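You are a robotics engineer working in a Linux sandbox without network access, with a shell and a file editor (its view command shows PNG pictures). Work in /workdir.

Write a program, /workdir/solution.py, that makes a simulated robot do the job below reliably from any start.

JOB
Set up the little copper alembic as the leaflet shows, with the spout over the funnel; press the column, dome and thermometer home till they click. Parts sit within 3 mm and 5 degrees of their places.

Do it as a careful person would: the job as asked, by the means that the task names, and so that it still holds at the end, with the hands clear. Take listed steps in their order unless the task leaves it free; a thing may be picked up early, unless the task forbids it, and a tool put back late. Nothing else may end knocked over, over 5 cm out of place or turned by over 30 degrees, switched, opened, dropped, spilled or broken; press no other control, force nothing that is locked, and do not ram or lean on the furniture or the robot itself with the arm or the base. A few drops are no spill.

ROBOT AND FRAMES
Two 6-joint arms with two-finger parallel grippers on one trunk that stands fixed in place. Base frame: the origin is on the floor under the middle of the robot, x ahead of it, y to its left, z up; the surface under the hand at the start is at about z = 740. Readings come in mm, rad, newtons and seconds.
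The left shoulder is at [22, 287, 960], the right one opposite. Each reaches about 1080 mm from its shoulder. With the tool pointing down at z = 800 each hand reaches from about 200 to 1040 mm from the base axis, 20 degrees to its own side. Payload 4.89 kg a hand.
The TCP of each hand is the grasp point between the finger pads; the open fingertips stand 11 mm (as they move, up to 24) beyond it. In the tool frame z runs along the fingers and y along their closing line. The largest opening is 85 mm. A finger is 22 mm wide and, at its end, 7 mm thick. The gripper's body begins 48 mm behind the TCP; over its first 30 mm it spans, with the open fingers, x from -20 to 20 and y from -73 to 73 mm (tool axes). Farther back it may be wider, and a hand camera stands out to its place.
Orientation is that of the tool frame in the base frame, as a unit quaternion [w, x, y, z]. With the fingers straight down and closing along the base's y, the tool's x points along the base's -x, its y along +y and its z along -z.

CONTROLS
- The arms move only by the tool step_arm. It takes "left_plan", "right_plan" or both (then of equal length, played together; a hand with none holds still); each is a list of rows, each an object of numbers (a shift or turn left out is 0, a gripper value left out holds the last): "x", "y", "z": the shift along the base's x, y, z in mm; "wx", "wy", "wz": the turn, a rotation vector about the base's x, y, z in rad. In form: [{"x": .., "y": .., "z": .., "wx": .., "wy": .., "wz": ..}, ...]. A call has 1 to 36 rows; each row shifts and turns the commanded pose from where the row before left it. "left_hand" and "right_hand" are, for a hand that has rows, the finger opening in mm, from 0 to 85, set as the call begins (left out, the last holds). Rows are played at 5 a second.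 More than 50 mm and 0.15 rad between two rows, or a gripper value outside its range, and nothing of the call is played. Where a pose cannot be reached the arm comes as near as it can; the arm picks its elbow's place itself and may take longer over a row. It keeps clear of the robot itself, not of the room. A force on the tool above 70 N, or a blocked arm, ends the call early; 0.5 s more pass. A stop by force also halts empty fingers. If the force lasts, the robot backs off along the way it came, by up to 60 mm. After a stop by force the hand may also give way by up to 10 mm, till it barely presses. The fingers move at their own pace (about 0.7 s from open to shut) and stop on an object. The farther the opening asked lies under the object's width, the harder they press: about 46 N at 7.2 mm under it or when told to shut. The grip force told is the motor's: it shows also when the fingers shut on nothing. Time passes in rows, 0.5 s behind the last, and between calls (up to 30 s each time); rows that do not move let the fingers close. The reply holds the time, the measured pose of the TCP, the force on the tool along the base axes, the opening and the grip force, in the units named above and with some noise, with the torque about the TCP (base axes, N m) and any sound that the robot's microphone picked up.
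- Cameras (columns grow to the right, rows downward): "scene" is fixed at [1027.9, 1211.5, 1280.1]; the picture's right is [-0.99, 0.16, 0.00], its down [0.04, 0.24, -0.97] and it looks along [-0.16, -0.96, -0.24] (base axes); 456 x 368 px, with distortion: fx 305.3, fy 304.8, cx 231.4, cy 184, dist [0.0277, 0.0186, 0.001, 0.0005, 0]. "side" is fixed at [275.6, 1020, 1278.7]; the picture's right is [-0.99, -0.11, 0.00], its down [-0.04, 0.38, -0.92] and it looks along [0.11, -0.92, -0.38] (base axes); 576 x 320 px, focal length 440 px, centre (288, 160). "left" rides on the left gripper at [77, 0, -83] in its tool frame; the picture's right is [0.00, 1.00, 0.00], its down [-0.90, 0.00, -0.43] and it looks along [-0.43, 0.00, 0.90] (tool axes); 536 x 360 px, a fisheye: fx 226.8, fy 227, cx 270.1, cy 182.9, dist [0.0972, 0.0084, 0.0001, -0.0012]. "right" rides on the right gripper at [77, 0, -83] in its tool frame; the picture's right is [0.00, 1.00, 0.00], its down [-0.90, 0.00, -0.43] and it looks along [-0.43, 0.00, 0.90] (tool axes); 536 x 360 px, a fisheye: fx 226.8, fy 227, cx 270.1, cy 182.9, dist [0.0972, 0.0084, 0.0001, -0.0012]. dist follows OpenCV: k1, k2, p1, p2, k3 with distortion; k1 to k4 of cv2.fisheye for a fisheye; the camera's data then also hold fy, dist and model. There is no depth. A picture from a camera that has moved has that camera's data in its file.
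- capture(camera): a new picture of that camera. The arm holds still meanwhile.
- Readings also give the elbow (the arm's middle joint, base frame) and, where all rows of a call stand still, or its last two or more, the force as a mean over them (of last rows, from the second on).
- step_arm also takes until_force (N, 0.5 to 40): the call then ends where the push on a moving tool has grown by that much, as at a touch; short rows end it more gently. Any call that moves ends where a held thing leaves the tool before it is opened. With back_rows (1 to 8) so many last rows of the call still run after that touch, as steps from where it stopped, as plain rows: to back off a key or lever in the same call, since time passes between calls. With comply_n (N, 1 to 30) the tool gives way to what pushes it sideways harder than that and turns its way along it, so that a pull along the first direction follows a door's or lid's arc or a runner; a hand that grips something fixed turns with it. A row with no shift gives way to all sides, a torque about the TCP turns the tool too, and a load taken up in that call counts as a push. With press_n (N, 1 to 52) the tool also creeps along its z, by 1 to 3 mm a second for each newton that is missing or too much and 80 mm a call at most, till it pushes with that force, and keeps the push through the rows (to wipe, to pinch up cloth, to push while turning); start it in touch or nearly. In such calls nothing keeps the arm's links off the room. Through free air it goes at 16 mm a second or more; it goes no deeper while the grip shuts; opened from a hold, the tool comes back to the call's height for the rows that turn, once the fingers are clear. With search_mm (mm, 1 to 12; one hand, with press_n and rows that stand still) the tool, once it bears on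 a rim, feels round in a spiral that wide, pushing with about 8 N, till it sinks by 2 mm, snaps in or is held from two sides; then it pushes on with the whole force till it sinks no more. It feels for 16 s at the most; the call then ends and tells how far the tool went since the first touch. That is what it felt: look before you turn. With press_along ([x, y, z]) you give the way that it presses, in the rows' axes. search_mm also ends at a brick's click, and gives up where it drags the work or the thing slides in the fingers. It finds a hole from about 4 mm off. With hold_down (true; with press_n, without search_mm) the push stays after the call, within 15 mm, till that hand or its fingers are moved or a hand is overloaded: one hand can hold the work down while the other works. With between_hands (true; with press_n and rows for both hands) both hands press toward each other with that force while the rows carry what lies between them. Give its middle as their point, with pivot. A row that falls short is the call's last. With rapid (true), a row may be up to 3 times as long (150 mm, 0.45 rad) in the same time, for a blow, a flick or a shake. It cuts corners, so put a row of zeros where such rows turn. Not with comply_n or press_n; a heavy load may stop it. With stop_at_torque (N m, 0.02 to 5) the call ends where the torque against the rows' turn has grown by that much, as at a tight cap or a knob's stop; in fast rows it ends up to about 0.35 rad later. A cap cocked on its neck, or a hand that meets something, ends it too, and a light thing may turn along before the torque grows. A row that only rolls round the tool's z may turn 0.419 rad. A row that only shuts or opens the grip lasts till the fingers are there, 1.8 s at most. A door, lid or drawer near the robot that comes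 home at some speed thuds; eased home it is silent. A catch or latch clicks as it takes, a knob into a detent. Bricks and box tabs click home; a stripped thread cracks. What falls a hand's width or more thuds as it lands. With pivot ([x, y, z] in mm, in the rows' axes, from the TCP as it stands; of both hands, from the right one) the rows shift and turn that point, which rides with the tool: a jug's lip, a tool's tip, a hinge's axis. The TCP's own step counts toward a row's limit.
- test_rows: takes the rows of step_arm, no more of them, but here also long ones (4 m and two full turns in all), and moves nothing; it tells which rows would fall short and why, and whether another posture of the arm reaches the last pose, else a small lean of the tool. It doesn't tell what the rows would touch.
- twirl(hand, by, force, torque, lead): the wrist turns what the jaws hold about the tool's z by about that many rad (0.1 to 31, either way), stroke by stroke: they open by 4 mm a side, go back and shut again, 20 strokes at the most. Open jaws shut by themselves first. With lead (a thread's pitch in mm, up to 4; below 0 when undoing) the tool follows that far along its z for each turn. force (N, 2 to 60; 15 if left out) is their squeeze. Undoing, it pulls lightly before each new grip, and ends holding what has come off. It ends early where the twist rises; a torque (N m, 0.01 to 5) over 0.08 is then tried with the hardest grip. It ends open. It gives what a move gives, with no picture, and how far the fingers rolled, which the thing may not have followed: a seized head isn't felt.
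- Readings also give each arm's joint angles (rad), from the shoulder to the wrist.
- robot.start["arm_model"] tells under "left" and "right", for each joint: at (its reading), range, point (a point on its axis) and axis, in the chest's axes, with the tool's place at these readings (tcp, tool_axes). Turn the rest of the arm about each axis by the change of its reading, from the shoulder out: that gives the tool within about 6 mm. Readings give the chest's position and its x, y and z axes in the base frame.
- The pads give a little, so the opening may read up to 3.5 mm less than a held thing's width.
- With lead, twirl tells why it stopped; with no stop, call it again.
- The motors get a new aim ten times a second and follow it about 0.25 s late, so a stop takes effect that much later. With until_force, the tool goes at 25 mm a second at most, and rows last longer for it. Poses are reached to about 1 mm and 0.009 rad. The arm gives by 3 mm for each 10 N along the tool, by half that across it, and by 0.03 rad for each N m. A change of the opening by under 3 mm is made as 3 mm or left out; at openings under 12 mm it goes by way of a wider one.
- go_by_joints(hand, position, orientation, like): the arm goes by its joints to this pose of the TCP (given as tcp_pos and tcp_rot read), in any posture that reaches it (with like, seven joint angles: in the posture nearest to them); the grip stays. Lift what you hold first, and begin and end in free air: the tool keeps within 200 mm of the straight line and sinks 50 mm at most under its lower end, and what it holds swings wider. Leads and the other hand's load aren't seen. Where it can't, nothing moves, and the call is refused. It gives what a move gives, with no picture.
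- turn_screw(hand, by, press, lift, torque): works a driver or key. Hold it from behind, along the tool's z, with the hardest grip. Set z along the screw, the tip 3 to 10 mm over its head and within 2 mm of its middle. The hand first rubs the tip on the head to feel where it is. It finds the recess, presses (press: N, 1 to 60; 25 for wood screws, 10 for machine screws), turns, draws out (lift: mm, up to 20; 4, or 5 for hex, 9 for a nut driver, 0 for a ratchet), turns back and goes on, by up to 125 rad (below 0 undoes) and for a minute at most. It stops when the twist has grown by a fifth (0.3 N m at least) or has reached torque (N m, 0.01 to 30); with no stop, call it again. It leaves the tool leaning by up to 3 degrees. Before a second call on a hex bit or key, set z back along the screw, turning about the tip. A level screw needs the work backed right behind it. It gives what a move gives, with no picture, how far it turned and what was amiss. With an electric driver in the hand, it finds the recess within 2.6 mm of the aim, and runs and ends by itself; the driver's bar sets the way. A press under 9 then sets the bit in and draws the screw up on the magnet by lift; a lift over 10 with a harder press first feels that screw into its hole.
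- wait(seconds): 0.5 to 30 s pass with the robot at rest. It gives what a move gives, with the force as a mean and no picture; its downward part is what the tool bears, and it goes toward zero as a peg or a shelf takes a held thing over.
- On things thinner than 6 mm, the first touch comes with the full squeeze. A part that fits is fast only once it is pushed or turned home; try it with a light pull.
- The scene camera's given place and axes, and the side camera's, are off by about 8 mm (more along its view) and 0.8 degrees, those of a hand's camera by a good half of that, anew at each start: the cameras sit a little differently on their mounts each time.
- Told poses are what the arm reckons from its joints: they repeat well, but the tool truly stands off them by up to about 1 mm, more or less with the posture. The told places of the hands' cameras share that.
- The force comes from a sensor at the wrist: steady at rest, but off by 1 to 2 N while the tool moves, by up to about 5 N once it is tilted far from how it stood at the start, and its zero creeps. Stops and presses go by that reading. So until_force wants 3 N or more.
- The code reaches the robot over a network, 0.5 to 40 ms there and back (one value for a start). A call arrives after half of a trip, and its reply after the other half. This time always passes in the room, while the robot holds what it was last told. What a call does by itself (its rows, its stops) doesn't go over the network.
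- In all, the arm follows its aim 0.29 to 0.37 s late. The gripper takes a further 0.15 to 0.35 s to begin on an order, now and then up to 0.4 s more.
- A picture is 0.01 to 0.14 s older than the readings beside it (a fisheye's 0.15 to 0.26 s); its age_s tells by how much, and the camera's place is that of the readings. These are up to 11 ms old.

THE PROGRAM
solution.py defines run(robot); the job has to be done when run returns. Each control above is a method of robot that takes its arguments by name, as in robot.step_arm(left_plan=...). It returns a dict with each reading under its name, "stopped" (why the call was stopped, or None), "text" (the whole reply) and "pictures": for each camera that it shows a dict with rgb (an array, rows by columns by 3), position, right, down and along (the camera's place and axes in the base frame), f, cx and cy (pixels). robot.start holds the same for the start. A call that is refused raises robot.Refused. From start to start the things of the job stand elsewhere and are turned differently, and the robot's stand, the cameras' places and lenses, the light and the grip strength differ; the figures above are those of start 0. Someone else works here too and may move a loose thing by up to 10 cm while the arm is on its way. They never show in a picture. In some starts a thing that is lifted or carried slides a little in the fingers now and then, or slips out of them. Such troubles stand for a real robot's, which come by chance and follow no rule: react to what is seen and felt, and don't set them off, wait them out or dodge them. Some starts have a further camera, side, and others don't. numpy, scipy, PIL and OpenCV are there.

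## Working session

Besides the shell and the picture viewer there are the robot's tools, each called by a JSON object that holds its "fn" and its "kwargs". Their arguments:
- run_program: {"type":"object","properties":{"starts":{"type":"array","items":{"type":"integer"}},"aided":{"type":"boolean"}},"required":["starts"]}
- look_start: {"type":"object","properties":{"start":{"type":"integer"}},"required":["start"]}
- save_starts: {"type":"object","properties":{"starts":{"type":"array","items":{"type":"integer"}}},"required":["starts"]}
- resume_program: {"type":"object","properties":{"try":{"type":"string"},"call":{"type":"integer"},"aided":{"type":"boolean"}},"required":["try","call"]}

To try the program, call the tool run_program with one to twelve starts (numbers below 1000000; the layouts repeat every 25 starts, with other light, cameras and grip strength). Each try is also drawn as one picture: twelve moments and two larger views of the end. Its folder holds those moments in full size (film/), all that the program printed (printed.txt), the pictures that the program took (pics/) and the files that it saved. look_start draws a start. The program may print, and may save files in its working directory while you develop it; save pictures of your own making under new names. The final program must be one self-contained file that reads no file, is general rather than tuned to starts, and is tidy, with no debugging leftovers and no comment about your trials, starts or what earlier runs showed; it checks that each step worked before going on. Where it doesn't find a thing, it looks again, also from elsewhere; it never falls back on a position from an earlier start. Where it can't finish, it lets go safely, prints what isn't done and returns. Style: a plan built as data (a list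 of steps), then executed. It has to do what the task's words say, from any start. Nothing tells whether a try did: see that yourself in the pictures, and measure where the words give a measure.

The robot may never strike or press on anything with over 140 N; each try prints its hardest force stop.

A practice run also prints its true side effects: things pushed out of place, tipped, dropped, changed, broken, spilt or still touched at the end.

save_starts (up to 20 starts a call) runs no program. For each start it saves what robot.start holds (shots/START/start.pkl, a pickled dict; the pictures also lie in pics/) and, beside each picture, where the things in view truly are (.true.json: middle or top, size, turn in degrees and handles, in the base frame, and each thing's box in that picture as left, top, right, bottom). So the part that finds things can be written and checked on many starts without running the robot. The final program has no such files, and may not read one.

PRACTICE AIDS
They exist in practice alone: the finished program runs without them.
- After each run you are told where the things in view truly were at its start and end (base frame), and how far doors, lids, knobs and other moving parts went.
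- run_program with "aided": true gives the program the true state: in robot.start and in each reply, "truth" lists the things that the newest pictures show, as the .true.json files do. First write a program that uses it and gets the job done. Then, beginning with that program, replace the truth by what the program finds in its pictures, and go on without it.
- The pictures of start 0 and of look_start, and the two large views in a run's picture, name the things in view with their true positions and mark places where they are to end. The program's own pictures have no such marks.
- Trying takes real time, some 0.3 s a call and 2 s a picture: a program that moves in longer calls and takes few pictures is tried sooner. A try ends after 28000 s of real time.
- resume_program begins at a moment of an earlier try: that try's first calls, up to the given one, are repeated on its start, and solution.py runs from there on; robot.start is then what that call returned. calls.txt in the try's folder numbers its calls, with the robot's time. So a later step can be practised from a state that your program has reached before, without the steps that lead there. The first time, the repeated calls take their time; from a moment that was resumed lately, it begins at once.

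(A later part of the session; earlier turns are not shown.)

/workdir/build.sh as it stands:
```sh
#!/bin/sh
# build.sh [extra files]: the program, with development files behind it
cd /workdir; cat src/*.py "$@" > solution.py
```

```bash
cd /workdir; cat src/f_find.py src/g_hand.py
```

```text
# ---------------------------------------------------------------- searching in pictures

# Mean and spread of log(red / green), log(green / blue) and log(green), each against the board's.
COLOURS = {"copper": [(0.7, 1.05, -0.7), (0.3, 0.55, 0.7)], "brass": [(0.33, 1.4, -0.2), (0.15, 0.55, 0.45)],
           "iron": [(0.27, 0.35, -1.65), (0.25, 0.35, 0.5)], "blue": [(-0.3, -0.65, -1.0), (0.45, 0.3, 0.6)],
           "white": [(0.06, 0.02, 0.35), (0.06, 0.08, 0.4)], "steel": [(0.11, 0.12, -0.4), (0.11, 0.2, 0.6)],
           "paper": [(0.08, 0.05, 0.3), (0.07, 0.08, 0.4)]}
SIGHT_LINES = unit(np.array([[np.cos(2.4 * k) * np.sqrt(1 - z * z), np.sin(2.4 * k) * np.sqrt(1 - z * z), z]
                             for k, z in enumerate(np.linspace(-0.997, 0.997, 300))]))


def floor_height(points):
    """The height of the slab, the board or the table under points in the slab's frame."""
    under = [((points[..., :2] > b.low[:2]) & (points[..., :2] < b.high[:2])).all(axis=-1) for b in (SLAB, BOARD)]
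    return np.select(under, [SLAB.high[2], BOARD.high[2]], TABLE.high[2])


@cache
def sketches(part):
    """For each of the sight lines: points of the part's outline, their tangents, and points of its face."""
    result, shapes = [], part.shapes[:part.body]
    skin = np.concatenate([shape.skin(part.radius / 5) for shape in shapes])
    for eye in part.middle + 300 * SIGHT_LINES:
        points, tangents, weight = (np.concatenate(a) for a in zip(*(s.outline(eye, part.radius / 9) for s in shapes)))
        covered = hidden(np.r_[points, skin], eye, [(shapes, np.eye(4))])
        total, face = np.cumsum(weight * ~covered[:len(points)]), skin[~covered[len(points):]]
        some = np.searchsorted(total, total[-1] * np.arange(0.5, 48) / 48)
        result.append((points[some], tangents[some], face[np.linspace(0, len(face) - 1, 16).astype(int)]))
    return [np.array(a) for a in zip(*result)]


@cache
def attitudes(part):
    """The ways in which a part may stand or lie, as poses over the point of the floor under its middle."""
    if not part.round:
        turns = [(heading, 0, 0) for heading in range(0, 360, 10)] + list(
            itertools.product(range(0, 360, 10), (80, 90, 100), (-100, -90, -80, 80, 90, 100)))
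    else:
        turns = [(heading, tilt, 0) for tilt in range(0, 181, 12)
                 for heading in np.linspace(0, 360, 1 + int(27 * np.sin(np.radians(tilt))), endpoint=False)]
    poses = [turn(UP, heading) @ turn(EY, tilt) @ turn(UP, roll) @ pose(-part.middle) for heading, tilt, roll in turns]
    return np.array([raised(T, -apply(T, part.core)[:, 2].min()) for T in poses])


class Clues:
    """What one picture offers to a search: edges by direction, colours, and what is not yet explained."""

    def __init__(self, view, slab):
        self.view, self.colours, light = view, {}, np.log(view.rgb + 8)
        board = apply(slab, grid(range(-215, -95, 20), range(-390, 391, 20), [-22]))
        board = board[view.sees(board, [])]
        grey = np.median(sample(light, view.project(board)[None])[0], axis=0) if len(board) > 30 else 4.75
        self.tint = np.minimum((light - grey) @ np.float32([[1, 0, 0], [-1, 1, 1], [0, -1, 0]]), np.float32([9, 9, 0.5]))
        dx, dy = (cv2.Sobel(view.rgb, -1, *order) / (4 * view.rgb.mean(axis=2, keepdims=True) + 160)
                  for order in ((1, 0), (0, 1)))
        power, twice = dot(dx, dx) + dot(dy, dy), np.arctan2(2 * dot(dx, dy), dot(dx, dx) - dot(dy, dy))
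        self.edge = power / (power + 0.2 ** 2)
        self.edges = [self.edge * np.maximum(np.cos(twice - k * np.pi / 4), 0) ** 2 for k in range(8)]
        self.open = view.inside(grid(*map(range, power.shape))[:, ::-1]).reshape(power.shape).astype(np.float32)
        self.explain(*view.fingers)

    def explain(self, shapes, T):
        for shape in shapes:
            outline = cv2.convexHull(self.view.project(apply(T, shape.skin(12))).round().astype(np.int32))
            cv2.fillConvexPoly(self.open, outline, 0)
            cv2.polylines(self.open, [outline], True, 0, 3)

    def colour(self, name):
        if name not in self.colours:
            mean, width = np.array(COLOURS[name], np.float32)
            self.colours[name] = np.exp(-0.5 * np.sum(((self.tint - mean) / width) ** 2, axis=2))
        return self.colours[name]

    def at(self, image, points):
        """An image's values where points fall, and whether they are in open view."""
        uv = self.view.project(points).reshape(-1, points.shape[-2], 2)
        return sample(image, uv).reshape(points.shape[:-1]), sample(self.open, uv).reshape(points.shape[:-1])

    def stack(self, colour, stride):
        """The eight edge maps and the colour map, forgiving a miss by about the stride, with a wide border."""
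        maps = [cv2.dilate(edge * self.open, np.ones((stride | 1,) * 2)) for edge in self.edges]
        maps = [cv2.blur(m, (stride | 1,) * 2) - 0.6 * cv2.blur(m, (6 * stride + 5,) * 2) + 0.3 for m in maps]
        maps.append(cv2.blur(self.colour(colour) * self.open, (stride | 1,) * 2))
        return np.pad(np.clip(190 * np.array(maps), 0, 255).astype(np.uint8), ((0, 0), *[(14 * stride,) * 2] * 2))


def find_leaflet(clues, slab):
    """The pose at which the leaflet's border has paper on its inner side and none on its outer side."""
    (x0, y0, _), (x1, y1, _) = LEAFLET.low, LEAFLET.high
    inner, outer = (apply(LEAFLET.frame, Block((x0 - m, y0 - m, 0), (x1 + m, y1 + m, 0)).outline(None, 40 + m / 9)[0])
                    for m in (-9, 9))
    papers, best = [cv2.blur(clue.colour("paper"), (5, 5)) for clue in clues], np.array([300, -120, 0])
    for ranges in [(range(-120, 121, 15), range(-240, 241, 15), range(-25, 26, 5)), [range(-9, 10, 3)] * 2 + [(-2, 0, 2)]]:
        trials = best + grid(*ranges)
        poses = np.array([slab @ pose((x, y, TABLE.high[2])) @ turn(UP, heading) for x, y, heading in trials])
        score = 0
        for sign, border in ((1, inner), (-1, outer)):
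            values, visible = np.array([c.at(paper, apply(poses, border)) for c, paper in zip(clues, papers)]).swapaxes(0, 1)
            score = score + sign * np.mean((values * visible).sum(axis=0) / (visible.sum(axis=0) + 0.3), axis=1)
        best = trials[score.argmax()]
    return poses[score.argmax()]


def likely_spots(part, clues, slab, count):
    """Places on the floor over which the pictures agree on something of the part's size and colour."""
    xs, ys, size = range(-288, 400, 8), range(-528, 529, 8), part.radius if part.round else 30
    spots = grid(xs, ys, [0])
    spots[:, 2] = floor_height(spots)
    points, total, seen = apply(slab, spots) + np.array([0.1, 0.3, 0.55, 0.8])[:, None, None] * part.height * UP, 0, 0
    for clue in clues:
        colour, edge = (cv2.GaussianBlur(m * clue.open, (0, 0), size / 3.5) for m in (clue.colour(part.colour), clue.edge))
        value, visible = clue.at(np.log(colour * edge + 2e-3) + 6.2, points)
        visible = visible * np.minimum(350 / norm(points - clue.view.eye), 1) ** 3
        total, seen = total + value * visible, seen + visible
    merit = (total / (seen + 0.3)).max(axis=0).reshape(len(xs), len(ys))
    merit, best = (merit - 0.6 * cv2.GaussianBlur(merit, (0, 0), size / 5)).ravel(), []
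    merit[TABLE.distance(spots - 40 * UP) > 0] = -9
    for _ in range(count):
        best.append(spots[merit.argmax()].copy())
        merit[norm(spots - best[-1]) < max(25, 0.8 * size)] = -9
    return apply(slab, best)


def match_sketches(part, clues, slab, spot, stacks):
    """How well the part's sketches match near a spot, and the pose in which they match best, for a few tilts."""
    step, poses = max(2.4, 0.075 * part.radius), attitudes(part)
    places = spot + grid(*[step * np.arange(-9, 10)] * 2, [-10, -5, 0, 5])
    middle, total, seen = spot + 0.4 * part.height * UP, 0, 0
    for clue in nearest(clues, middle, 7):
        view = clue.view
        stride = max(1, round(step * view.focal[0] / norm(middle - view.eye)))
        if (clue, stride) not in stacks:
            stacks[clue, stride] = sliding_window_view(clue.stack(part.colour, stride), (28 * stride + 1,) * 2, (1, 2))
        sight = ((view.eye - middle) @ poses[:, :3, :3] @ SIGHT_LINES.T).argmax(axis=1)
        points, tangents, face = (a[sight] for a in sketches(part))
        uv = view.project(spot + apply(poses, np.concatenate([points, face], axis=1)))
        run = view.project(spot + apply(poses, points + 0.1 * tangents)) - uv[:, :48]
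        channel = np.full(uv.shape[:2], 8)
        channel[:, :48] = np.round(np.arctan2(-run[..., 0], run[..., 1]) * 8 / np.pi) % 8
        u, v = np.clip(uv.round(), 0, np.subtract(view.rgb.shape[1::-1], 1)).astype(int).T
        response = stacks[clue, stride][..., ::stride, ::stride][channel.T, v, u].sum(axis=0, dtype=np.uint16)
        shift = (view.project(places + middle - spot) - view.project(middle)) / stride
        across, down = np.clip(shift.round() + 14, 0, 28).astype(int).T
        visible = clue.at(clue.open, places + middle - spot)[0]
        total, seen = total + (response[:, down, across] / np.float32(64 * 190) - 0.3) * visible, seen + visible
    if np.isscalar(seen):
        return []
    score, band = total / (seen + 0.7), np.digitize(angle(poses[:, :3, 2], UP), [30, 65, 115, 150])
    found = []
    for members in (np.flatnonzero(band == k) for k in set(band)):
        k, place = np.unravel_index(score[members].argmax(), (len(members), len(places)))
        found.append((score[members[k], place], pose(places[place]) @ poses[members[k]]))
    return found


def nearest(clues, point, count):
    open_view = [clue for clue in clues if clue.at(clue.open, point[None])[0] > 0.5]
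    return sorted(open_view, key=lambda clue: norm(point - clue.view.eye))[:count]


def search(part, clues, slab, others, hints):
    """The best pose for a part among the hints and anywhere on the table, after its merit."""
    stacks, tried, rated = {}, [], [(0, None)]
    guesses = [guess for spot in likely_spots(part, clues, slab, 18)
               for guess in match_sketches(part, clues, slab, spot, stacks)]
    for _, T in sorted(guesses, key=lambda guess: -guess[0] - 0.02 * (guess[1][2, 2] > 0.85)):
        if len(tried) < 8 and all(norm(apply(T, part.middle) - apply(U, part.middle)) > 0.3 * part.radius
                                  or angle(T[:3, 2], U[:3, 2]) > 20 for U in tried):
            tried.append(T)
    for k, T in enumerate([*hints, *tried]):
        near = nearest(clues, apply(T, part.middle), 6)
        T = fit(part.shapes[:part.body], T, [clue.view for clue in near], others,
                ROUGH if part.round else (7, 7, 5, 5) + ROUGH)
        points = apply(inv(slab) @ T, part.core)
        gap = (points[:, 2] - floor_height(points)).min()
        unrest = abs(min(gap, 0) if k < len(hints) else gap)
        rated.append((likeness(part, T, near, others) - 0.02 * np.clip(unrest - 2.5, 0, 10), T))
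    global RATED; RATED=rated[1:]
    return max(rated, key=lambda entry: entry[0])


def likeness(part, T, clues, others):
    """How well edges and colours bear out that a part is at a pose."""
    share, _ = support(part.shapes[:part.body], T, [clue.view for clue in clues], others)
    points, total, seen = apply(T, part.core), 0, 0
    for clue in clues:
        value, visible = clue.at(clue.colour(part.colour), points)
        visible = visible * ~hidden(points, clue.view.eye, others)
        total, seen = total + value @ visible, seen + visible.sum()
    return share * min(total / (seen + 5) / 0.25, 1)


def spun(part, T, clues, others):
    """T, turned about the part's axis till what stands out from its round body lies where the pictures show it."""
    near, others = nearest(clues, T[:3, 3], 6), [(part.shapes[:part.body], T), *others]
    spout = np.concatenate([shape.skin(5) for shape in part.shapes[part.body:]])

    def evidence(U):
        share, length = support(part.shapes[part.body:], U, [clue.view for clue in near], others)
        colour = np.mean([clue.at(clue.colour(part.colour), apply(U, spout))[0] for clue in near])
        return (share + colour - 0.4) * length

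    return max((T @ turn(UP, spin) for spin in range(0, 360, 3)), key=evidence)


# ---------------------------------------------------------------- driving a hand


class Trouble(Exception):
    """Something went wrong that a fresh look and another attempt may mend."""


@dataclass
class Load:
    """A part in a hand: where it came from, its pose in the tool frame, and how far off the camera reads that."""
    part: Part
    grip: Grip
    origin: np.ndarray
    held: np.ndarray
    misreading: np.ndarray
    lost: bool = False


class Hand:
    """One arm with its gripper and camera. `aim` is the commanded pose, `tool` the measured one."""

    def __init__(self, robot, side):
        self.robot, self.side, self.arm = robot, side, Arm(side)
        self.read(robot.start)
        picture = robot.start["pictures"][side]
        self.lever = camera_axes(picture).T @ (picture["position"] - self.tool[:3, 3])
        self.camera = inv(self.tool) @ pose(picture["position"], camera_axes(picture))
        self.aim, self.mount, self.load, self.clicked = self.tool, np.eye(4), None, False

    def read(self, reply):
        turned = Rotation.from_quat(np.roll(reply[self.side + "_tcp_rot"], -1))
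        self.tool = pose(reply[self.side + "_tcp_pos"], turned.as_matrix())
        self.gap = reply[self.side + "_finger_gap"]

    @property
    def posture(self):
        return self.arm.solve(self.aim)

    @property
    def carried(self):
        return self.tool @ self.load.held

    def play(self, poses, gap=None, **options):
        """One call through the poses. Returns why it was stopped, if it was."""
        rows = [dict(zip(("x", "y", "z", "wx", "wy", "wz"), difference(b, a).tolist()))
                for a, b in zip([self.aim, *poses], poses)]
        if gap is not None:
            options[self.side + "_hand"] = float(gap)
        reply = self.robot.step_arm(**{self.side + "_plan": rows}, **options)
        self.read(reply)
        self.aim = self.tool if reply["stopped"] or "press_n" in options else poses[-1]
        self.clicked |= bool(re.search("heard:.*(snap|click)", reply["text"]))
        if self.load and ("left the tool" in str(reply["stopped"]) or self.gap < self.load.grip.width - 4.5):
            self.load.lost = True
            raise Trouble(f"the {self.load.part.name} slipped out of the fingers")
        return reply["stopped"]

    def follow(self, path, stride, gap=None, **options):
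        """Runs gently along a path, a function of 0..1, with at most about `stride` mm in a row."""
        coarse = path(np.linspace(0, 1, 9))
        steps = np.array([difference(b, a) for a, b in zip(coarse, coarse[1:])])
        rows = int(13 * max(norm(steps[:, :3]).max(), 340 * norm(steps[:, 3:]).max()) / stride) + 2
        calls = rows // 33 + 1
        for k in range(calls):
            ease = (1 - np.cos(np.linspace(0, np.pi, rows // calls + 2)[1:])) / 2
            poses = path((k + ease) / calls)
            stopped = self.play([*poses, poses[-1]], gap, **options)
            if stopped:
                raise Trouble(f"the {self.side} arm was stopped: {stopped}")
        lag = difference(self.tool, self.aim)
        self.aim = self.tool if norm(lag[:3]) > 1.5 else nudged(self.aim, 0.4 * lag)
        if norm(lag[:3]) > 8:
            raise Trouble(f"the {self.side} arm fell short")

    def swing_to(self, posture, gap=None):
        start = self.posture
        self.follow(lambda t: self.arm.pose(start + t[:, None] * (posture - start))[0], 34 if self.load else 46, gap)

    def slide_to(self, T, stride=16, **options):
        start, step = self.aim, difference(T, self.aim)
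        self.follow(lambda t: np.array([nudged(start, share * step) for share in t]), stride, **options)

    def feel_down(self, distance):
        """Sinks slowly till the hand touches something, and tells whether it did."""
        for heights in np.array_split(np.arange(distance), int(distance / 36) + 1):
            if self.play([raised(self.aim, -1 - k) for k in range(len(heights))], until_force=4):
                return True
        return False

    def press(self, force, **options):
        self.play([self.aim] * 8, press_n=force, press_along=[0, 0, -1], **options)

    def set_gap(self, gap):
        self.play([self.aim] * 6, gap)

    def let_go(self):
        grip, self.load = self.load.grip, None
        self.set_gap(grip.opening)

    def picture(self):
        return View(self.robot.capture(camera=self.side)["pictures"][self.side], self)

    def see_load(self):
        """How the camera sees the load shifted in the fingers, which leave it free only along their faces."""
        view, shapes, axes = self.picture(), self.load.part.shapes, np.kron(np.eye(2), self.tool[:3, :3])
        stiffness = axes @ np.diag([0.3, 30, 0.1, 3e4, 6e2, 3e4]) @ axes.T
        pivots = [turn(EY, pitch) @ self.load.held for pitch in (-30, -20, -10, 0, 10, 20, 30)]
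        slides = [raised(self.tool @ held, -drop) for held in pivots for drop in (0, 6, 12)]
        for starts in ([self.carried], slides):
            rated = [(support(shapes, T, [view])[0], T) for T in (fit(shapes, U, [view], (), COARSE, stiffness) for U in starts)]
            share, T = max(rated, key=lambda entry: entry[0])
            if share > 0.48:
                return difference(inv(self.tool) @ T, self.load.held)
        return self.load.misreading

    def check_load(self):
        """Notes where the load has slid to, if it has."""
        shift = self.see_load() - self.load.misreading
        if norm(shift[:3]) > 1.2 or norm(shift[3:]) > 0.025:
            self.load.held = nudged(self.load.held, shift)
```

```bash
cd /workdir; cat src/h_table.py src/i_job.py
```

```text
# ---------------------------------------------------------------- getting about and knowing where things are

SIGHT = unit(np.array([-0.3, 0, 0.95]))
VIEW_TURNS = np.array([turn(UP, heading) @ turn(EY, lean) @ DOWN
                       for heading in range(-180, 180, 20) for lean in (-32, -15, 0, 17)])
LEAFLET_ZONE = Block((150, -520, -32), (545, 100, 240))
PARTS_ZONE = Block((-270, -520, -32), (545, 520, 118))
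CONVINCING = 0.48


class Table:
    """The poses of the slab, the leaflet and the parts. A part without a place is in a hand or has to be found."""

    def __init__(self, robot):
        self.hands = [Hand(robot, "left"), Hand(robot, "right")]
        self.first_views = [View(robot.start["pictures"][hand.side], hand) for hand in self.hands]
        self.slab, self.leaflet = find_slab(self.first_views), None
        self.places, self.last_seen, self.seated = {}, {}, set()

    def other(self, hand):
        return self.hands[hand is self.hands[0]]

    @property
    def missing(self):
        held = [hand.load.part for hand in self.hands if hand.load]
        return [part for part in PLAINEST_FIRST if part not in self.places and part not in held]

    def forget(self, part):
        self.seated.discard(part)
        self.last_seen[part] = self.places.pop(part)

    def things(self, but=None):
        """What may stand in the way of a look at a part."""
        fixed = [(FITTINGS[4:], self.slab)] + ([] if self.leaflet is None else [([LEAFLET], self.leaflet)])
        return [(part.shapes, T) for part, T in self.places.items() if part is not but] + fixed

    def room(self, hand, gap, places=None, load=None, other_posture=None, wary=True):
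        """Where a hand may go; while parts are missing, a wary one stays above all that may stand on the table."""
        zones = [SLAB, BOARD, TABLE, SHIRT, *SCREENS, *TOWEL_RAIL] + ([PARTS_ZONE] if wary and self.missing else [])
        blocks = [block.at(self.slab) for block in zones] + ROBOT_BODY
        blocks.append(LEAFLET_ZONE.at(self.slab) if self.leaflet is None else LEAFLET.at(self.leaflet).grown(7))
        skins = [apply(T, part.skin) for part, T in (self.places if places is None else places).items()]
        other = self.other(hand).arm
        clouds = [(cKDTree(np.concatenate(skins + [apply(self.slab, FITTINGS_SKIN)])), 0),
                  other.cloud(other.home if other_posture is None else other_posture)]
        return Room(hand.arm, gap, blocks, clouds, load)

    def travel(self, hand, posture, gap=None):
        """Takes a hand, with its load, round everything to a posture."""
        load = apply(hand.load.held, hand.load.part.hull) if hand.load else None
        room = self.room(hand, max(hand.gap, gap or 0), None, load, self.other(hand).posture)
        for margin, detour in [(TRAVEL_MARGIN, 130), (6, 70), (4, 200), (WORK_MARGIN, 100)]:
            route = room.route(hand.posture, posture, margin, detour)
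            if route is not None:
                for stop in route[1:]:
                    hand.swing_to(stop, gap)
                return
        raise Trouble(f"the {hand.side} arm has no free way")

    def park(self, hand):
        if norm((hand.posture - hand.arm.home) * JOINT_WEIGHT) > 20:
            self.travel(hand, hand.arm.home)

    def withdraw(self, hand):
        """Draws a hand back along its fingers and up out of the parts, as far as there is room."""
        room = self.room(hand, hand.gap, other_posture=self.other(hand).posture, wary=False)
        top = apply(self.slab, PARTS_ZONE.high)[2] + 45
        for move in (lambda T, s: backed(T, s * STANDOFF), lambda T, s: raised(T, s * max(top - T[2, 3], 0))):
            poses = np.array([move(hand.aim, share) for share in np.linspace(0, 1, 9)])
            clearance = room.clearance_at(poses)
            free = np.cumprod(clearance > min(clearance[0] - 3, WORK_MARGIN)).sum()
            hand.slide_to(poses[max(free - 1, 0)], 12)

    def look(self, hand, point, distance, count, at=None):
        """Pictures of a point from so many different sides, as far as the hand gets there."""
        self.park(self.other(hand))
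        tools = np.concatenate([VIEW_TURNS] * 2)
        sights, far = tools[:, :3, :3] @ SIGHT, np.repeat([1, 1.35], len(VIEW_TURNS))
        eyes = point - distance * far[:, None] * sights
        tools[:, :3, 3] = eyes - tools[:, :3, :3] @ hand.camera[:3, 3]
        postures = hand.arm.solve(tools)
        free = np.flatnonzero(self.room(hand, 85).clearance(postures) > 2 * TRAVEL_MARGIN)
        probes, things = point + 18 * np.array([EX, EY, -EX, -EY, UP]), self.things(at)
        merit = np.array([-12. * hidden(probes, eyes[k], things).sum() - 45 * (far[k] - 1) for k in free])
        views, novelty = [], np.full(len(free), 55.)
        while len(views) < count and np.isfinite(merit).any():
            pick = np.argmax(merit + novelty - norm((postures[free] - hand.posture) * JOINT_WEIGHT) / 45)
            k, merit[pick] = free[pick], -np.inf
            self.travel(hand, postures[k], 85)
            views.append(hand.picture())
            novelty = np.minimum(novelty, 0.8 * angle(sights[free], sights[k])
                                 + 0.15 * angle(tools[free, :3, 0], tools[k, :3, 0]))
        return views

    def sweep(self, shift):
        """Pictures of the slab and of both ends of the table, from places that vary with shift."""
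        views = []
        for hand, side in zip(self.hands, (1, -1)):
            views += self.look(hand, apply(self.slab, (-shift, shift * side, 0)), 260, 4)
            views += self.look(hand, apply(self.slab, (shift - 50, (300 + shift) * side, 0)), 320, 4)
        return views

    def survey(self):
        """Finds the slab, calibrates both cameras on it, and finds the leaflet and the parts."""
        for shift in (0, 40, -40):
            views = self.sweep(shift)
            for guess in (self.slab, find_slab(views)):
                for hand in self.hands:
                    hand.mount = np.eye(4)
                self.slab, share = calibrate(guess, views, self.hands)
                if share > 0.3:
                    self.leaflet = find_leaflet([Clues(view, self.slab) for view in views], self.slab)
                    return self.search(views)
        raise Trouble("the slab is not to be seen")

    def search(self, views):
        """Looks through pictures for all missing parts."""
        clues, found = [Clues(view, self.slab) for view in views], []
        for clue, (shapes, T) in itertools.product(clues, self.things()):
            if shapes[0] is not FITTINGS[4]:
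                clue.explain(shapes, T)
        for part in self.missing:
            hints = [self.slab @ NECK_REST] if part is NECK else []
            if part in self.last_seen:
                hints += [self.last_seen[part], STEP_OF[part].pose(self.slab)]
            merit, T = search(part, clues, self.slab, self.things(), hints)
            if merit > CONVINCING:
                self.places[part] = spun(part, T, clues, self.things()) if part.body else T
                found.append(part)
                for clue in clues:
                    clue.explain(part.shapes[:part.body], T)

    def find_missing(self):
        """Looks for missing parts round where they were last seen, then all over the table."""
        for part, distance in itertools.product(self.missing, (300, 420)):
            if part in self.missing and part in self.last_seen:
                point = apply(self.last_seen[part], part.middle)
                point[2] = self.slab[2, 3]
                views = self.look(self.hands[int(point[1] < 0)], point, distance, 5)
                self.notice_moves(views)
                self.search(views)
        for shift in (40, -40, 80):
            if self.missing:
                views = self.sweep(shift)
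                for part in set(self.places) - self.seated:
                    self.forget(part)
                self.search(views)
        if self.missing:
            raise Trouble(f"the {self.missing[0].name} is not to be seen")

    def notice_moves(self, views):
        """Forgets the loose parts that the pictures ought to show and don't."""
        for part in [part for part in self.places if part not in self.seated]:
            T, others = self.places[part], self.things(part)
            near = [view for view in views if norm(view.eye - T[:3, 3]) < 450]
            share, length = support(part.shapes, T, near, others)
            if length > 3.5 * part.radius and share < 0.4:
                U = fit(part.shapes, T, near, others, ROUGH, np.diag([1, 1, 1, 3e3, 3e3, 3e3]))
                if support(part.shapes, U, near, others)[0] < 0.4:
                    self.forget(part)

    def measure(self, part, views, upright=False):
        """Fits a part to fresh pictures, if it is still about where it was."""
        others, clues = self.things(part), [Clues(view, self.slab) for view in views]
        stiffness = np.diag([0, 0, 0, 1, 1, 0]) * (3e4 if upright else 1e3)
        T = fit(part.shapes[:part.body], self.places[part], views, others, COARSE, stiffness)
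        if likeness(part, T, clues, others) < 0.42:
            self.forget(part)
            raise Trouble(f"the {part.name} is not where it was")
        if part.body:
            T = fit(part.shapes, spun(part, T, clues, others), views, others, FINE, stiffness)
        self.places[part] = T

    def inspect(self, hand, part, count):
        """Has a close look at a part, and returns the pictures."""
        views = self.look(hand, apply(self.places[part], part.middle), 200, count, part)
        self.measure(part, views, part in self.seated)
        self.notice_moves(views)
        if self.missing:
            raise Trouble(f"the {self.missing[0].name} has been moved")
        return views


# ---------------------------------------------------------------- doing the job

ATTEMPTS = 6


@dataclass
class Carry:
    """One way to take a part to a goal: the tool's pose where it picks it and where it places it."""
    cost: float
    hand: Hand
    grip: Grip
    pick: np.ndarray
    place: np.ndarray


class Job:
    def __init__(self, robot):
        self.table = Table(robot)
        self.clicked, self.measured_by = set(), {}

    # ---- choosing how to hold a part

    def grasp_costs(self, hand, part, grip, T, lean_limit):
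        """What speaks against each grasp of a grip with the part at T; infinite where the hand has no room."""
        tools = (T @ grip.grasps).reshape(-1, 4, 4)
        lean = angle(tools[:, :3, 2], -UP)
        rest = {other: place for other, place in self.table.places.items() if other is not part}
        wide, shut = self.table.room(hand, grip.opening, {**rest, part: T}), self.table.room(hand, grip.width, rest)
        slack = np.where(lean < lean_limit, 8., -1)
        for room, poses, margin in [
                (wide, tools, WORK_MARGIN), (shut, tools, WORK_MARGIN), (wide, backed(tools, STANDOFF), TRAVEL_MARGIN),
                (shut, raised(tools, HOVER), TRAVEL_MARGIN), (shut, raised(tools, HOVER / 2), WORK_MARGIN),
                (wide, backed(tools, STANDOFF / 4), WORK_MARGIN), (wide, backed(tools, STANDOFF / 2), WORK_MARGIN)]:
            left = slack > 0
            slack[left] = np.minimum(slack[left], room.clearance_at(poses[left]) - margin)
        cost = np.where(slack > 0, (lean / 15) ** 2 + 0.8 * (8 - slack), np.inf)
        shape = grip.grasps.shape[:2]
        return cost.reshape(shape), tools.reshape(*shape, 4, 4), hand.arm.solve(tools).reshape(*shape, 6)

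    def best_carry(self, part, start, goal, hands):
        best = None
        for hand, grip in itertools.product(hands, part.grips):
            pick_cost, picks, pick_postures = self.grasp_costs(hand, part, grip, start, 65)
            if np.isinf(pick_cost).all():
                continue
            place_cost, places, place_postures = self.grasp_costs(hand, part, grip, goal, 100)
            way = norm((pick_postures[:, :, None] - place_postures[:, None]) * JOINT_WEIGHT)
            stretch = np.maximum(1.3 - pick_postures[..., 2], 0) * 8 + abs(pick_postures[..., 5]) / 3
            cost = (pick_cost + stretch)[:, :, None] + place_cost[:, None] + way / 200 + grip.dislike
            if part.keyed:
                cost[:, ~np.eye(cost.shape[1], dtype=bool)] = np.inf
            cost = np.nan_to_num(cost, nan=np.inf, posinf=np.inf)
            slant, a, b = np.unravel_index(cost.argmin(), cost.shape)
            if cost.min() < (best.cost if best else np.inf):
                best = Carry(cost.min(), hand, grip, picks[slant, a], places[slant, b])
        return best

    def goal(self, step):
        """Where the part of a step goes: at its place, as far as the play in what carries it allows."""
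        goal = step.pose(self.table.slab)
        if step.on:
            height = step.place[2] + step.depth - STEP_OF[step.on].place[2]
            off = (apply(self.table.places[step.on], height * UP) - goal[:3, 3]) * [1, 1, 0]
            goal = pose(unit(off) * max(norm(off) - step.play, 0)) @ goal
        return goal

    # ---- handling a part

    def fetch(self, hand, part, goal):
        """Takes a part up and brings it over a goal."""
        table = self.table
        views = table.inspect(hand, part, 2)
        carry = self.best_carry(part, table.places[part], goal, [hand])
        if not carry:
            raise Trouble(f"the {hand.side} hand has no room to take the {part.name}")
        planned = table.places[part]
        table.travel(hand, hand.arm.solve(backed(carry.pick, STANDOFF)), carry.grip.opening)
        views.append(hand.picture())
        table.measure(part, views)
        T = table.places[part]
        if min(support(part.shapes, T, [view], table.things(part))[0] for view in views[-1:]) < 0.35:
            table.forget(part)
            raise Trouble(f"the {part.name} has been moved")
        if not part.keyed:
            T = T @ swing(EX, (inv(T) @ planned)[:3, 0] * [1, 1, 0])
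        grasp = inv(planned) @ carry.pick
        hand.slide_to(backed(T @ grasp, 40))
        hand.slide_to(T @ grasp, 6, until_force=7)
        hand.set_gap(max(carry.grip.width - 14, 0))
        table.forget(part)
        if abs(hand.gap - carry.grip.width) > 4:
            hand.set_gap(carry.grip.opening)
            raise Trouble(f"the fingers missed the {part.name}")
        held = inv(grasp)
        held[[0, 2], 3] = (inv(hand.tool) @ T)[[0, 2], 3]
        hand.load = Load(part, carry.grip, T, held, np.zeros(6))
        limit = np.repeat([1.2, 0.025], 3)
        hand.load.misreading = np.clip(hand.see_load(), -limit, limit)
        hand.slide_to(raised(hand.aim, HOVER), 10)
        table.travel(hand, hand.arm.solve(raised(carry.place, HOVER)))

    @staticmethod
    def hover(hand, goal, height):
        """Brings the load to a height over a goal, going by how it now sits in the fingers."""
        hand.check_load()
        if not hand.load.part.keyed:
            goal = pose(goal[:3, 3], (swing(hand.carried[:3, 2], goal[:3, 2]) @ hand.carried)[:3, :3])
        for lift in (max(hand.carried[2, 3] - goal[2, 3] - 15, height), height, height):
            hand.slide_to(raised(goal, lift) @ inv(hand.load.held), 10)

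    def release(self, hand):
        self.table.places[hand.load.part] = hand.carried
        hand.let_go()
        hand.slide_to(backed(hand.aim, STANDOFF), 12)

    def set_down(self, hand, goal):
        self.hover(hand, goal, 25)
        hand.feel_down(35)
        self.release(hand)

    def seat(self, hand, step, goal):
        """Lowers the load into its seat, feeling round for it if it lands on the rim."""
        for radius in (4, 6, 9):
            self.hover(hand, goal, step.depth + 12)
            if not hand.feel_down(step.depth + 20):
                raise Trouble(f"nothing is there to carry the {step.part.name}")
            hand.press(7)
            if hand.carried[2, 3] - goal[2, 3] > step.depth / 2:
                hand.press(10, search_mm=radius)
            hand.check_load()
            if hand.carried[2, 3] - goal[2, 3] < step.depth / 2:
                return
            hand.slide_to(raised(hand.aim, 15), 6)
        raise Trouble(f"the {step.part.name} does not go into its seat")

    def press_home(self, hand, step):
        """Presses on a part's top with the fingertips, harder and harder, till it clicks."""
        table, part = self.table, step.part
        top = pose(apply(table.places[part], part.height * UP))
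        tools = np.array([top @ turn(UP, h) @ backed(DOWN, fingertip(step.click)) for h in range(0, 360, 15)])
        room = table.room(hand, step.click, {other: T for other, T in table.places.items() if other is not part})
        free = tools[np.minimum(room.clearance_at(tools), room.clearance_at(raised(tools, 25))) > WORK_MARGIN]
        if not len(free):
            raise Trouble(f"there is no room to press the {part.name} home")
        tool = free[norm((hand.arm.solve(free) - hand.posture) * JOINT_WEIGHT).argmin()]
        hand.set_gap(step.click)
        table.travel(hand, hand.arm.solve(raised(tool, 25)))
        hand.slide_to(raised(tool, 12))
        if hand.feel_down(20):
            for force in (15, 22, 29, 36, 42, 47, 52, 52):
                if not hand.clicked:
                    hand.press(force)
        hand.slide_to(raised(hand.aim, 40), 10)

    # ---- the steps

    def error(self, step):
        """By how many mm and degrees the part of a step is off its place."""
        T, goal = self.table.places[step.part], step.pose(self.table.slab)
        turned = angle(T[:3, :3].T, goal[:3, :3].T)
        return norm(apply(T, step.part.middle[2] * UP) - apply(goal, step.part.middle[2] * UP)), max(turned[[2, 0][:1 + step.part.keyed]])

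    def confirm(self, hand, step, leniency):
        """Looks whether the part of a step sits where it belongs."""
        table, part = self.table, step.part
        table.inspect(hand, part, 3)
        self.measured_by[part] = hand
        distance, degrees = self.error(step)
        fast = part in self.clicked or any(STEP_OF[other].on is part for other in table.seated)
        if not fast and (distance > 2.5 + leniency or degrees > 4 + leniency):
            table.seated.discard(part)
            raise Trouble(f"the {part.name} sits {distance:.1f} mm and {degrees:.0f} degrees off its place")

    def do(self, step, leniency):
        table, part = self.table, step.part
        carry = self.best_carry(part, table.places[part], self.goal(step), table.hands)
        if not carry:
            return self.turn_over(step)
        hand = carry.hand
        if step.on and self.measured_by[step.on] is not hand:
            self.confirm(hand, STEP_OF[step.on], leniency + 1)
        goal = self.goal(step)
        self.fetch(hand, part, goal)
        hand.clicked = False
        self.seat(hand, step, goal)
        for force in (13, 19):
            if step.click and not hand.clicked:
                hand.press(force)
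        self.release(hand)
        if step.click and not hand.clicked:
            self.press_home(hand, step)
            if not hand.clicked:
                raise Trouble(f"the {part.name} did not click")
        if step.click:
            self.clicked.add(part)
            table.places[part] = goal
        table.seated.add(part)
        self.confirm(hand, step, leniency)

    def turn_over(self, step):
        raise Trouble(f"no hand can take the {step.part.name} to its place")

    def get_clear(self):
        """After a trouble: puts back what the hands still hold, and takes them away from the parts."""
        for hand in self.table.hands:
            if hand.load and not hand.load.lost:
                origin = hand.load.origin
                hand.slide_to(raised(hand.aim, 30), 10)
                self.table.travel(hand, hand.arm.solve(raised(origin, HOVER) @ inv(hand.load.held)))
                self.set_down(hand, origin)
            elif hand.load:
                self.table.last_seen[hand.load.part] = hand.carried
                hand.let_go()
            if norm((hand.posture - hand.arm.home) * JOINT_WEIGHT) > 20:
                self.table.withdraw(hand)

    @property
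    def to_do(self):
        return [step for step in PLAN if step.part not in self.table.seated]

    def complete(self):
        """Works through the plan; a step that fails, or comes undone, is taken up again."""
        self.table.survey()
        failures, troubled = dict.fromkeys(PLAN, 0), False
        while self.to_do or troubled:
            step = (self.to_do or PLAN[-1:])[0]
            try:
                if troubled:
                    self.get_clear()
                    troubled = False
                elif self.table.missing:
                    self.table.find_missing()
                else:
                    self.do(step, 0.4 * failures[step])
            except Trouble as trouble:
                print(f"While setting the {step.part.name}: {trouble}")
                failures[step], troubled = failures[step] + 1, True
                if failures[step] > ATTEMPTS:
                    raise


def run(robot):
    job = Job(robot)
    try:
        job.complete()
    except (Trouble, robot.Refused) as trouble:
        print(f"Giving up: {trouble}")
    for hand in job.table.hands:
        try:
            job.get_clear()
            job.table.park(hand)
        except (Trouble, robot.Refused) as trouble:
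            print(f"The {hand.side} hand is not parked: {trouble}")
    print("Not done: " + ", ".join(step.part.name for step in job.to_do) if job.to_do else "The alembic is set up.")
```

```bash
cd /workdir; cat hooks.py dev.py; cat tmp/dry.py; ls runs tmp | head -120
```

```text
# ================================================================ development hooks
import pickle, time, traceback, builtins
np.set_printoptions(precision=1,suppress=True,linewidth=200)
LOG=dict(views=[],calls=[],truth={}); JOB=[None]; NOW=dict(tag='',clock=0,calls=0)
NAMES={'spirit burner':BURNER,'iron trivet':TRIVET,'still pot':POT,'herb sieve':SIEVE,'still column':COLUMN,'onion dome':DOME,'little flask':FLASK,'cooler stand':STAND,'little funnel':FUNNEL,'coil cooler':COOLER,'swan neck':NECK,'still thermometer':THERMOMETER}
LOGF=open('log.txt','w')
def say(*a,loud=False):
    for f in [LOGF]+[None]*loud: builtins.print(f"[{NOW['calls']} {NOW['clock']:.0f}s cpu{time.process_time():.0f}]",*a,file=f,flush=True)
def print(*a): say('!!',*a,loud=True)
def brief(T):
    L=inv(JOB[0].table.slab)@T; return f"{L[:3,3]} tilt {angle(L[:3,2],UP):.1f} hd {np.degrees(np.arctan2(L[1,0],L[0,0])):.1f}"
def extra(text):
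    return [l for l in text.split('chest axes')[-1].split('\n')[1:] if l.strip() and not l.startswith(('stops so far','head pan'))]
def true(part):
    t=[LOG['truth'][n] for n in NAMES if NAMES[n] is part and n in LOG['truth']]
    return (t[0]['centre'],t[0].get('tilt')) if t else ''
class Spy:
    def __init__(s,r): s.r=r; s.start=r.start; s.Refused=r.Refused; s.note(r.start)
    def note(s,reply):
        for t in reply.get('truth') or []:
            o=LOG['truth'].get(t['name'])
            if o and norm(np.subtract(o['centre'],t['centre']))>3 and t['name'] not in NOW['tag'] and (t['name'] not in NAMES or NAMES[t['name']].name not in NOW['tag']): say('   TRUTH moved',t['name'],o['centre'],t['centre'],t.get('tilt'))
            LOG['truth'][t['name']]=t
        NOW['clock']=reply.get('clock',NOW['clock'])
    def step_arm(s,**k):
        NOW['calls']+=1; r=s.r.step_arm(**k); s.note(r); e=[l[:230] for l in extra(r['text']) if 'mean' not in l and 'as much as was asked' not in l]
        h='left' if 'left_plan' in k else 'right'
        LOG['calls'].append(dict(n=NOW['calls'],tag=NOW['tag'],ask={a:b for a,b in k.items() if 'plan' not in a},rows=len(k[h+'_plan']),side=h,clock=r['clock'],stopped=r['stopped'],**{a:r[h+'_'+a] for a in('tcp_pos','tcp_rot','finger_gap','gripper_force','wrist_force','wrist_torque')}))
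        if e: say('   robot:',e,'at',r[h+'_tcp_pos'],'gap',r[h+'_finger_gap'],'of',len(k[h+'_plan']),'rows',NOW['tag'])
        return r
    def capture(s,camera):
        NOW['calls']+=1; r=s.r.capture(camera=camera); s.note(r); j=JOB[0].table; h=j.hands[camera=='right']; p=dict(r['pictures'][camera])
        LOG['views'].append(dict(pic=p,side=camera,tool=h.tool,gap=h.gap,tag=NOW['tag'],call=NOW['calls'],truth=r.get('truth'),places={k.name:v for k,v in j.places.items()},held=(h.load.part.name,h.load.held) if h.load else None))
        return r
def wrap(cls,name,show=None):
    f=getattr(cls,name) if cls else globals()[name]
    def g(*a,**k):
        old=NOW['tag']; NOW['tag']=old+'/'+name+''.join(':'+(x.part if isinstance(x,Step) else x).name for x in a if isinstance(x,(Step,Part)))
        try: r=f(*a,**k)
        finally: NOW['tag']=old
        if show: show(r,*a,**k)
        return r
    setattr(cls,name,g) if cls else globals().__setitem__(name,g)
_init=Job.__init__
def init(self,robot): JOB[0]=self; _init(self,robot)
Job.__init__=init
_run=run
def run(robot):
    try: _run(Spy(robot))
    except Exception: print(traceback.format_exc())
    j=JOB[0].table; LOG.update(slab=j.slab,leaflet=j.leaflet,hands={h.side:dict(mount=h.mount,lever=h.lever) for h in j.hands},places={k.name:v for k,v in j.places.items()})
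    pickle.dump(LOG,open('log.pkl','wb')); say('end',loud=True)
def force(): return LOG['calls'][-1]['wrist_force']
def at(h): return brief(h.carried) if h.load else 'tool '+brief(h.tool)
for n in('do','fetch','seat','press_home','confirm','get_clear','turn_over','set_down'): wrap(Job,n)
for n in('survey','find_missing','inspect'): wrap(Table,n)
wrap(None,'calibrate',lambda r,s,v,H: say('slab',r[0][:3,3],round(r[1],2),[difference(h.mount,np.eye(4))*[1,1,1,57,57,57] for h in H]))
wrap(None,'search',lambda r,part,*a: say(' search',part.name,r[1] is not None and brief(r[1]),sorted([int(100*q) for q,T in RATED])[::-1][:4],true(part)))
wrap(Table,'measure',lambda r,t,part,views,*a: say(' measure',part.name,brief(t.places[part]),[int(100*support(part.shapes,t.places[part],[v],t.things(part))[0]) for v in views],'like',int(100*likeness(part,t.places[part],[Clues(v,t.slab) for v in views],t.things(part))),true(part)))
wrap(Table,'forget',lambda r,t,part: say('  forget',part.name))
wrap(Job,'best_carry',lambda r,self,part,*a: r and say(' carry',part.name,r.hand.side,round(r.cost,1),'lean',angle(r.pick[:3,2],-UP).round(),angle(r.place[:3,2],-UP).round()))
wrap(Hand,'see_load',lambda r,h: say('  load',r*[1,1,1,57,57,57],'gap',h.gap))
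wrap(Hand,'feel_down',lambda r,h,d: say('  touch',r,at(h),force()))
wrap(Hand,'press',lambda r,h,f,**k: say('  press',f,k or '',at(h),force(),h.gap))
import sys,time; sys.path.insert(0,'/workdir')
from tools import *
import tools
for f in sorted(glob.glob('/workdir/src/*.py')): exec(compile(open(f).read(),f,'exec'))
np.set_printoptions(precision=2,suppress=True,linewidth=170)
class FakeHand:
    def __init__(s,side,start):
        s.side=side; s.mount=np.eye(4); s.set(start); p=start['pictures'][side]; s.lever=camera_axes(p).T@(p['position']-s.tool[:3,3]); s.gain=np.ones(3)
    def set(s,r): s.tool=pose(r[s.side+'_tcp_pos'],qmat(r[s.side+'_tcp_rot'])); s.gap=r[s.side+'_finger_gap']
def oldviews(run,n):
    st=load(n); H={h:FakeHand(h,st) for h in('left','right')}; V=[]
    for p in shots(run):
        h=H[p['cam']]; h.set(p['read']); v=View(p,h); v.tag=p['tag']; v.pic=p
        v.tools={k:pose(p['read'][k+'_tcp_pos'],qmat(p['read'][k+'_tcp_rot'])) for k in H}; v.gaps={k:p['read'][k+'_finger_gap'] for k in H}; V.append(v)
    o,R=board(n); slab=pose(o+R@[55,0,0]+[0,0,772],R)
    slab,q=calibrate(slab,[v for v in V if v.tag=='cal'],list(H.values()))
    return V,slab,q
def draw(v,uv,box=None,n=420,extra=None,gamma=.7):
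    if box is None:
        c=(uv.min(0)+uv.max(0))/2; r=(uv.max(0)-uv.min(0)).max()/2*1.15+4
    else: c,r=np.array(box[:2]),box[2]
    s=n/(2*r); M=np.array([[s,0,n/2-s*c[0]],[0,s,n/2-s*c[1]]])
    im=cv2.warpAffine(v.rgb,M,(n,n),flags=cv2.INTER_CUBIC); im=(255*np.clip(im/255,0,1)**gamma).astype(np.uint8)
    for U,col in((uv,(0,255,0)),(extra,(255,0,255))):
        if U is not None:
            for q in U@M[:,:2].T+M[:,2]: cv2.circle(im,(int(q[0]*8),int(q[1]*8)),7,col,-1,cv2.LINE_AA,3)
    return im
def over(part,T,v,n=300,others=()):
    uv=v.trace(part.shapes,T,others)[1]; a=v.project(apply(T,part.hull)); c=(a.min(0)+a.max(0))/2
    return draw(v,uv,(*c,(a.max(0)-a.min(0)).max()*.58+4),n)
def aspic(v): return dict(v.pic,position=v.eye,right=v.pose[:3,0],down=v.pose[:3,1],along=v.pose[:3,2])
def planeview(v,o,a,w,h,s,gamma=.7):
    "vertical plane through o (bottom middle) along a"
    o=np.array(o,float); im=warp(aspic(v),o+[0,0,h/2-10],a,[0,0,-1.],w,h,s); im=(255*(im/255.)**gamma).astype(np.uint8)
    for x in range(-int(w/2)//10*10+10,int(w/2),10):
        for z in range(0,h-10,10): cv2.circle(im,(int((x+w/2)*s),int((h-10-z)*s)),1,(0,255,255) if x%50 and z%50 else (255,0,0),-1)
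    return im
import copy
PARTS={s.part.name:s.part for s in PLAN}
NAMES={'spirit burner':'burner','iron trivet':'trivet','still pot':'pot','herb sieve':'sieve','still column':'column','onion dome':'dome','little flask':'flask','cooler stand':'stand','little funnel':'funnel','coil cooler':'cooler','swan neck':'swan neck','still thermometer':'thermometer'}
class H0: pass
def runlog(run):
    L=pickle.load(open(glob.glob(f'/workdir/runs/{run}*/log.pkl')[0],'rb')); H={}
    for s,d in L['hands'].items(): H[s]=H0(); H[s].__dict__.update(d,side=s)
    V=[]
    for e in L['views']:
        h=H[e['side']]; h.tool=e['tool']; h.gap=e['gap']; v=View(e['pic'],h); v.__dict__.update(tag=e['tag'],pic=e['pic'],e=e); V.append(v)
    L['H']=H
    return V,L
def moved(v,T):
    w=copy.copy(v); w.told=T@v.told; w.fingers=(v.fingers[0],T@v.fingers[1]); return w
def inhand(V,name):
    "side views and own views in the frame of the holder, tool turned to z up"
    own=[v for v in V if v.tag==name+' own'][0]; h=own.hand.side
    W=[moved(v,DOWN@inv(v.tools[h])) for v in V if v.tag in(name,name+' own')]
    for w in W: w.fingers=(finger_blocks(w.gaps[h]),DOWN) if w.hand.side==h else (w.fingers[0]+[b.at(inv(w.fingers[1])@DOWN) for b in finger_blocks(w.gaps[h])],w.fingers[1])
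    return W
def truth_pose(part,t):
    c=np.array(t['centre'],float); h=np.ptp(part.skin[:,2])
    if part is NECK: return pose(c)@turn(UP,t['yaw'])@pose((-78.5,0,6.5))
    if part is COOLER: return pose(c)@turn(UP,t['yaw']-90)@pose((-20.5,0,-42.5))
    return pose(c-[0,0,h/2])
def refposes(run):
    import os
    f=f'/workdir/tmp/ref_{run}.pkl'
    if os.path.exists(f): return pickle.load(open(f,'rb'))
    V,L=runlog(run); V=[v for v in V if v.tag=='/survey']; P={}
    tr={**truth(int(run.split('start')[1])%25)}
    for n,k in NAMES.items():
        part=PARTS[k]; t=tr[n]; T=truth_pose(part,t); c=np.array(t['centre'],float)
        if t['tilt']>2:
            C=[fit(part.shapes,pose(c)@turn(np.array([np.cos(a),np.sin(a),0]),t['tilt'])@pose(-c)@T,V,(),(4,3,2,1.4,1)) for a in np.arange(12)*np.pi/6]
            T=max(C,key=lambda U:support(part.shapes,U,V)[0])
        P[k]=T
    for k in P: P[k]=fit(PARTS[k].shapes,P[k],V,[(PARTS[j].shapes,P[j]) for j in P if j!=k])
    pickle.dump(P,open(f,'wb')); return P
SURVEYS=['010_start%d'%n for n in (26,27,28,30,32,34,35,37,38,44,49)]
import sys; sys.path.insert(0,'/workdir')
import solution as S, tools, numpy as np, os
from solution import *
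os.chdir('/workdir/tmp')
def dry(n):
    s=tools.load(n); s['truth']=list({**tools.truth(n%25),**tools.truth(n)}.values()); o,R=tools.board(n)
    for t in s['truth']: t.setdefault('tilt',0)
    class Rb:
        start=s; Refused=RuntimeError; rows=0
        def capture(self,camera):
            h=S.JOB[0].hands[camera=='right']; C=h.tool@h.camera
            return {'pictures':{camera:dict(s['pictures'][camera],position=C[:3,3],right=C[:3,0],down=C[:3,1],along=C[:3,2])}}
        def step_arm(self,**k):
            for h in('left','right'):
                assert len(k.get(h+'_plan',[]))<=36
                for r in k.get(h+'_plan',[]):
                    d=np.array([r.get(a,0) for a in ('x','y','z','wx','wy','wz')]); assert norm(d[:3])<=50 and norm(d[3:])<=.15,d
                    s[h+'_tcp_pos']=np.array(s[h+'_tcp_pos'])+d[:3]; s['clock']+=.2
                    M=Rotation.from_rotvec(d[3:]).as_matrix()@tools.qmat(s[h+'_tcp_rot']); s[h+'_tcp_rot']=np.roll(Rotation.from_matrix(M).as_quat(),1)
                if h+'_hand' in k: s[h+'_finger_gap']=k[h+'_hand']+(14 if k[h+'_hand']<s[h+'_finger_gap'] and len(k[h+'_plan'])==6 else 0)
            s['text']='chest axes'; return s
    S.calibrate=lambda *a:(pose(o+R@[55,0,0]+[0,0,772],R),1); S.fit=lambda sh,T,*a,**k:T; S.support=lambda *a:(1,100)
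    S.Job.seat=lambda self,hand,step,goal: hand.slide_to(self.seat_pose(hand,goal))
    S.run(Rb())
dry(int(sys.argv[1]))
runs:
003_start0
004_start0
005_start8
006_start33
007_start25
008_start0
009_start0
009_start24
009_start3
009_start7
010_start26
010_start27
010_start28
010_start30
010_start32
010_start34
010_start35
010_start37
010_start38
010_start44
010_start48
010_start49

tmp:
a.png
b.png
cal.py
cal006tcp.pkl
cal006told.pkl
cal007tcp.pkl
cal7.py
col.py
cols.pkl
cq.py
dist.py
dry.py
env.py
home.py
log.pkl
o1.txt
o2.txt
ref_010_start26.pkl
ref_010_start27.pkl
ref_010_start28.pkl
ref_010_start30.pkl
ref_010_start32.pkl
ref_010_start34.pkl
ref_010_start35.pkl
ref_010_start37.pkl
ref_010_start38.pkl
ref_010_start44.pkl
ref_010_start49.pkl
refine.py
s1.py
s1.sh
s2.py
s3.py
setposes.pkl
setprof.py
sets.py
show1.py
v0.py
v1.py
v2.py
v3.py
```

```bash
cd /workdir; sed -i 's/if share > 0.3:/if share > 0.45:/' src/h_table.py; ./build.sh hooks.py; python -c "import solution" ; rm -f log.txt
```

```text
(no output)
```

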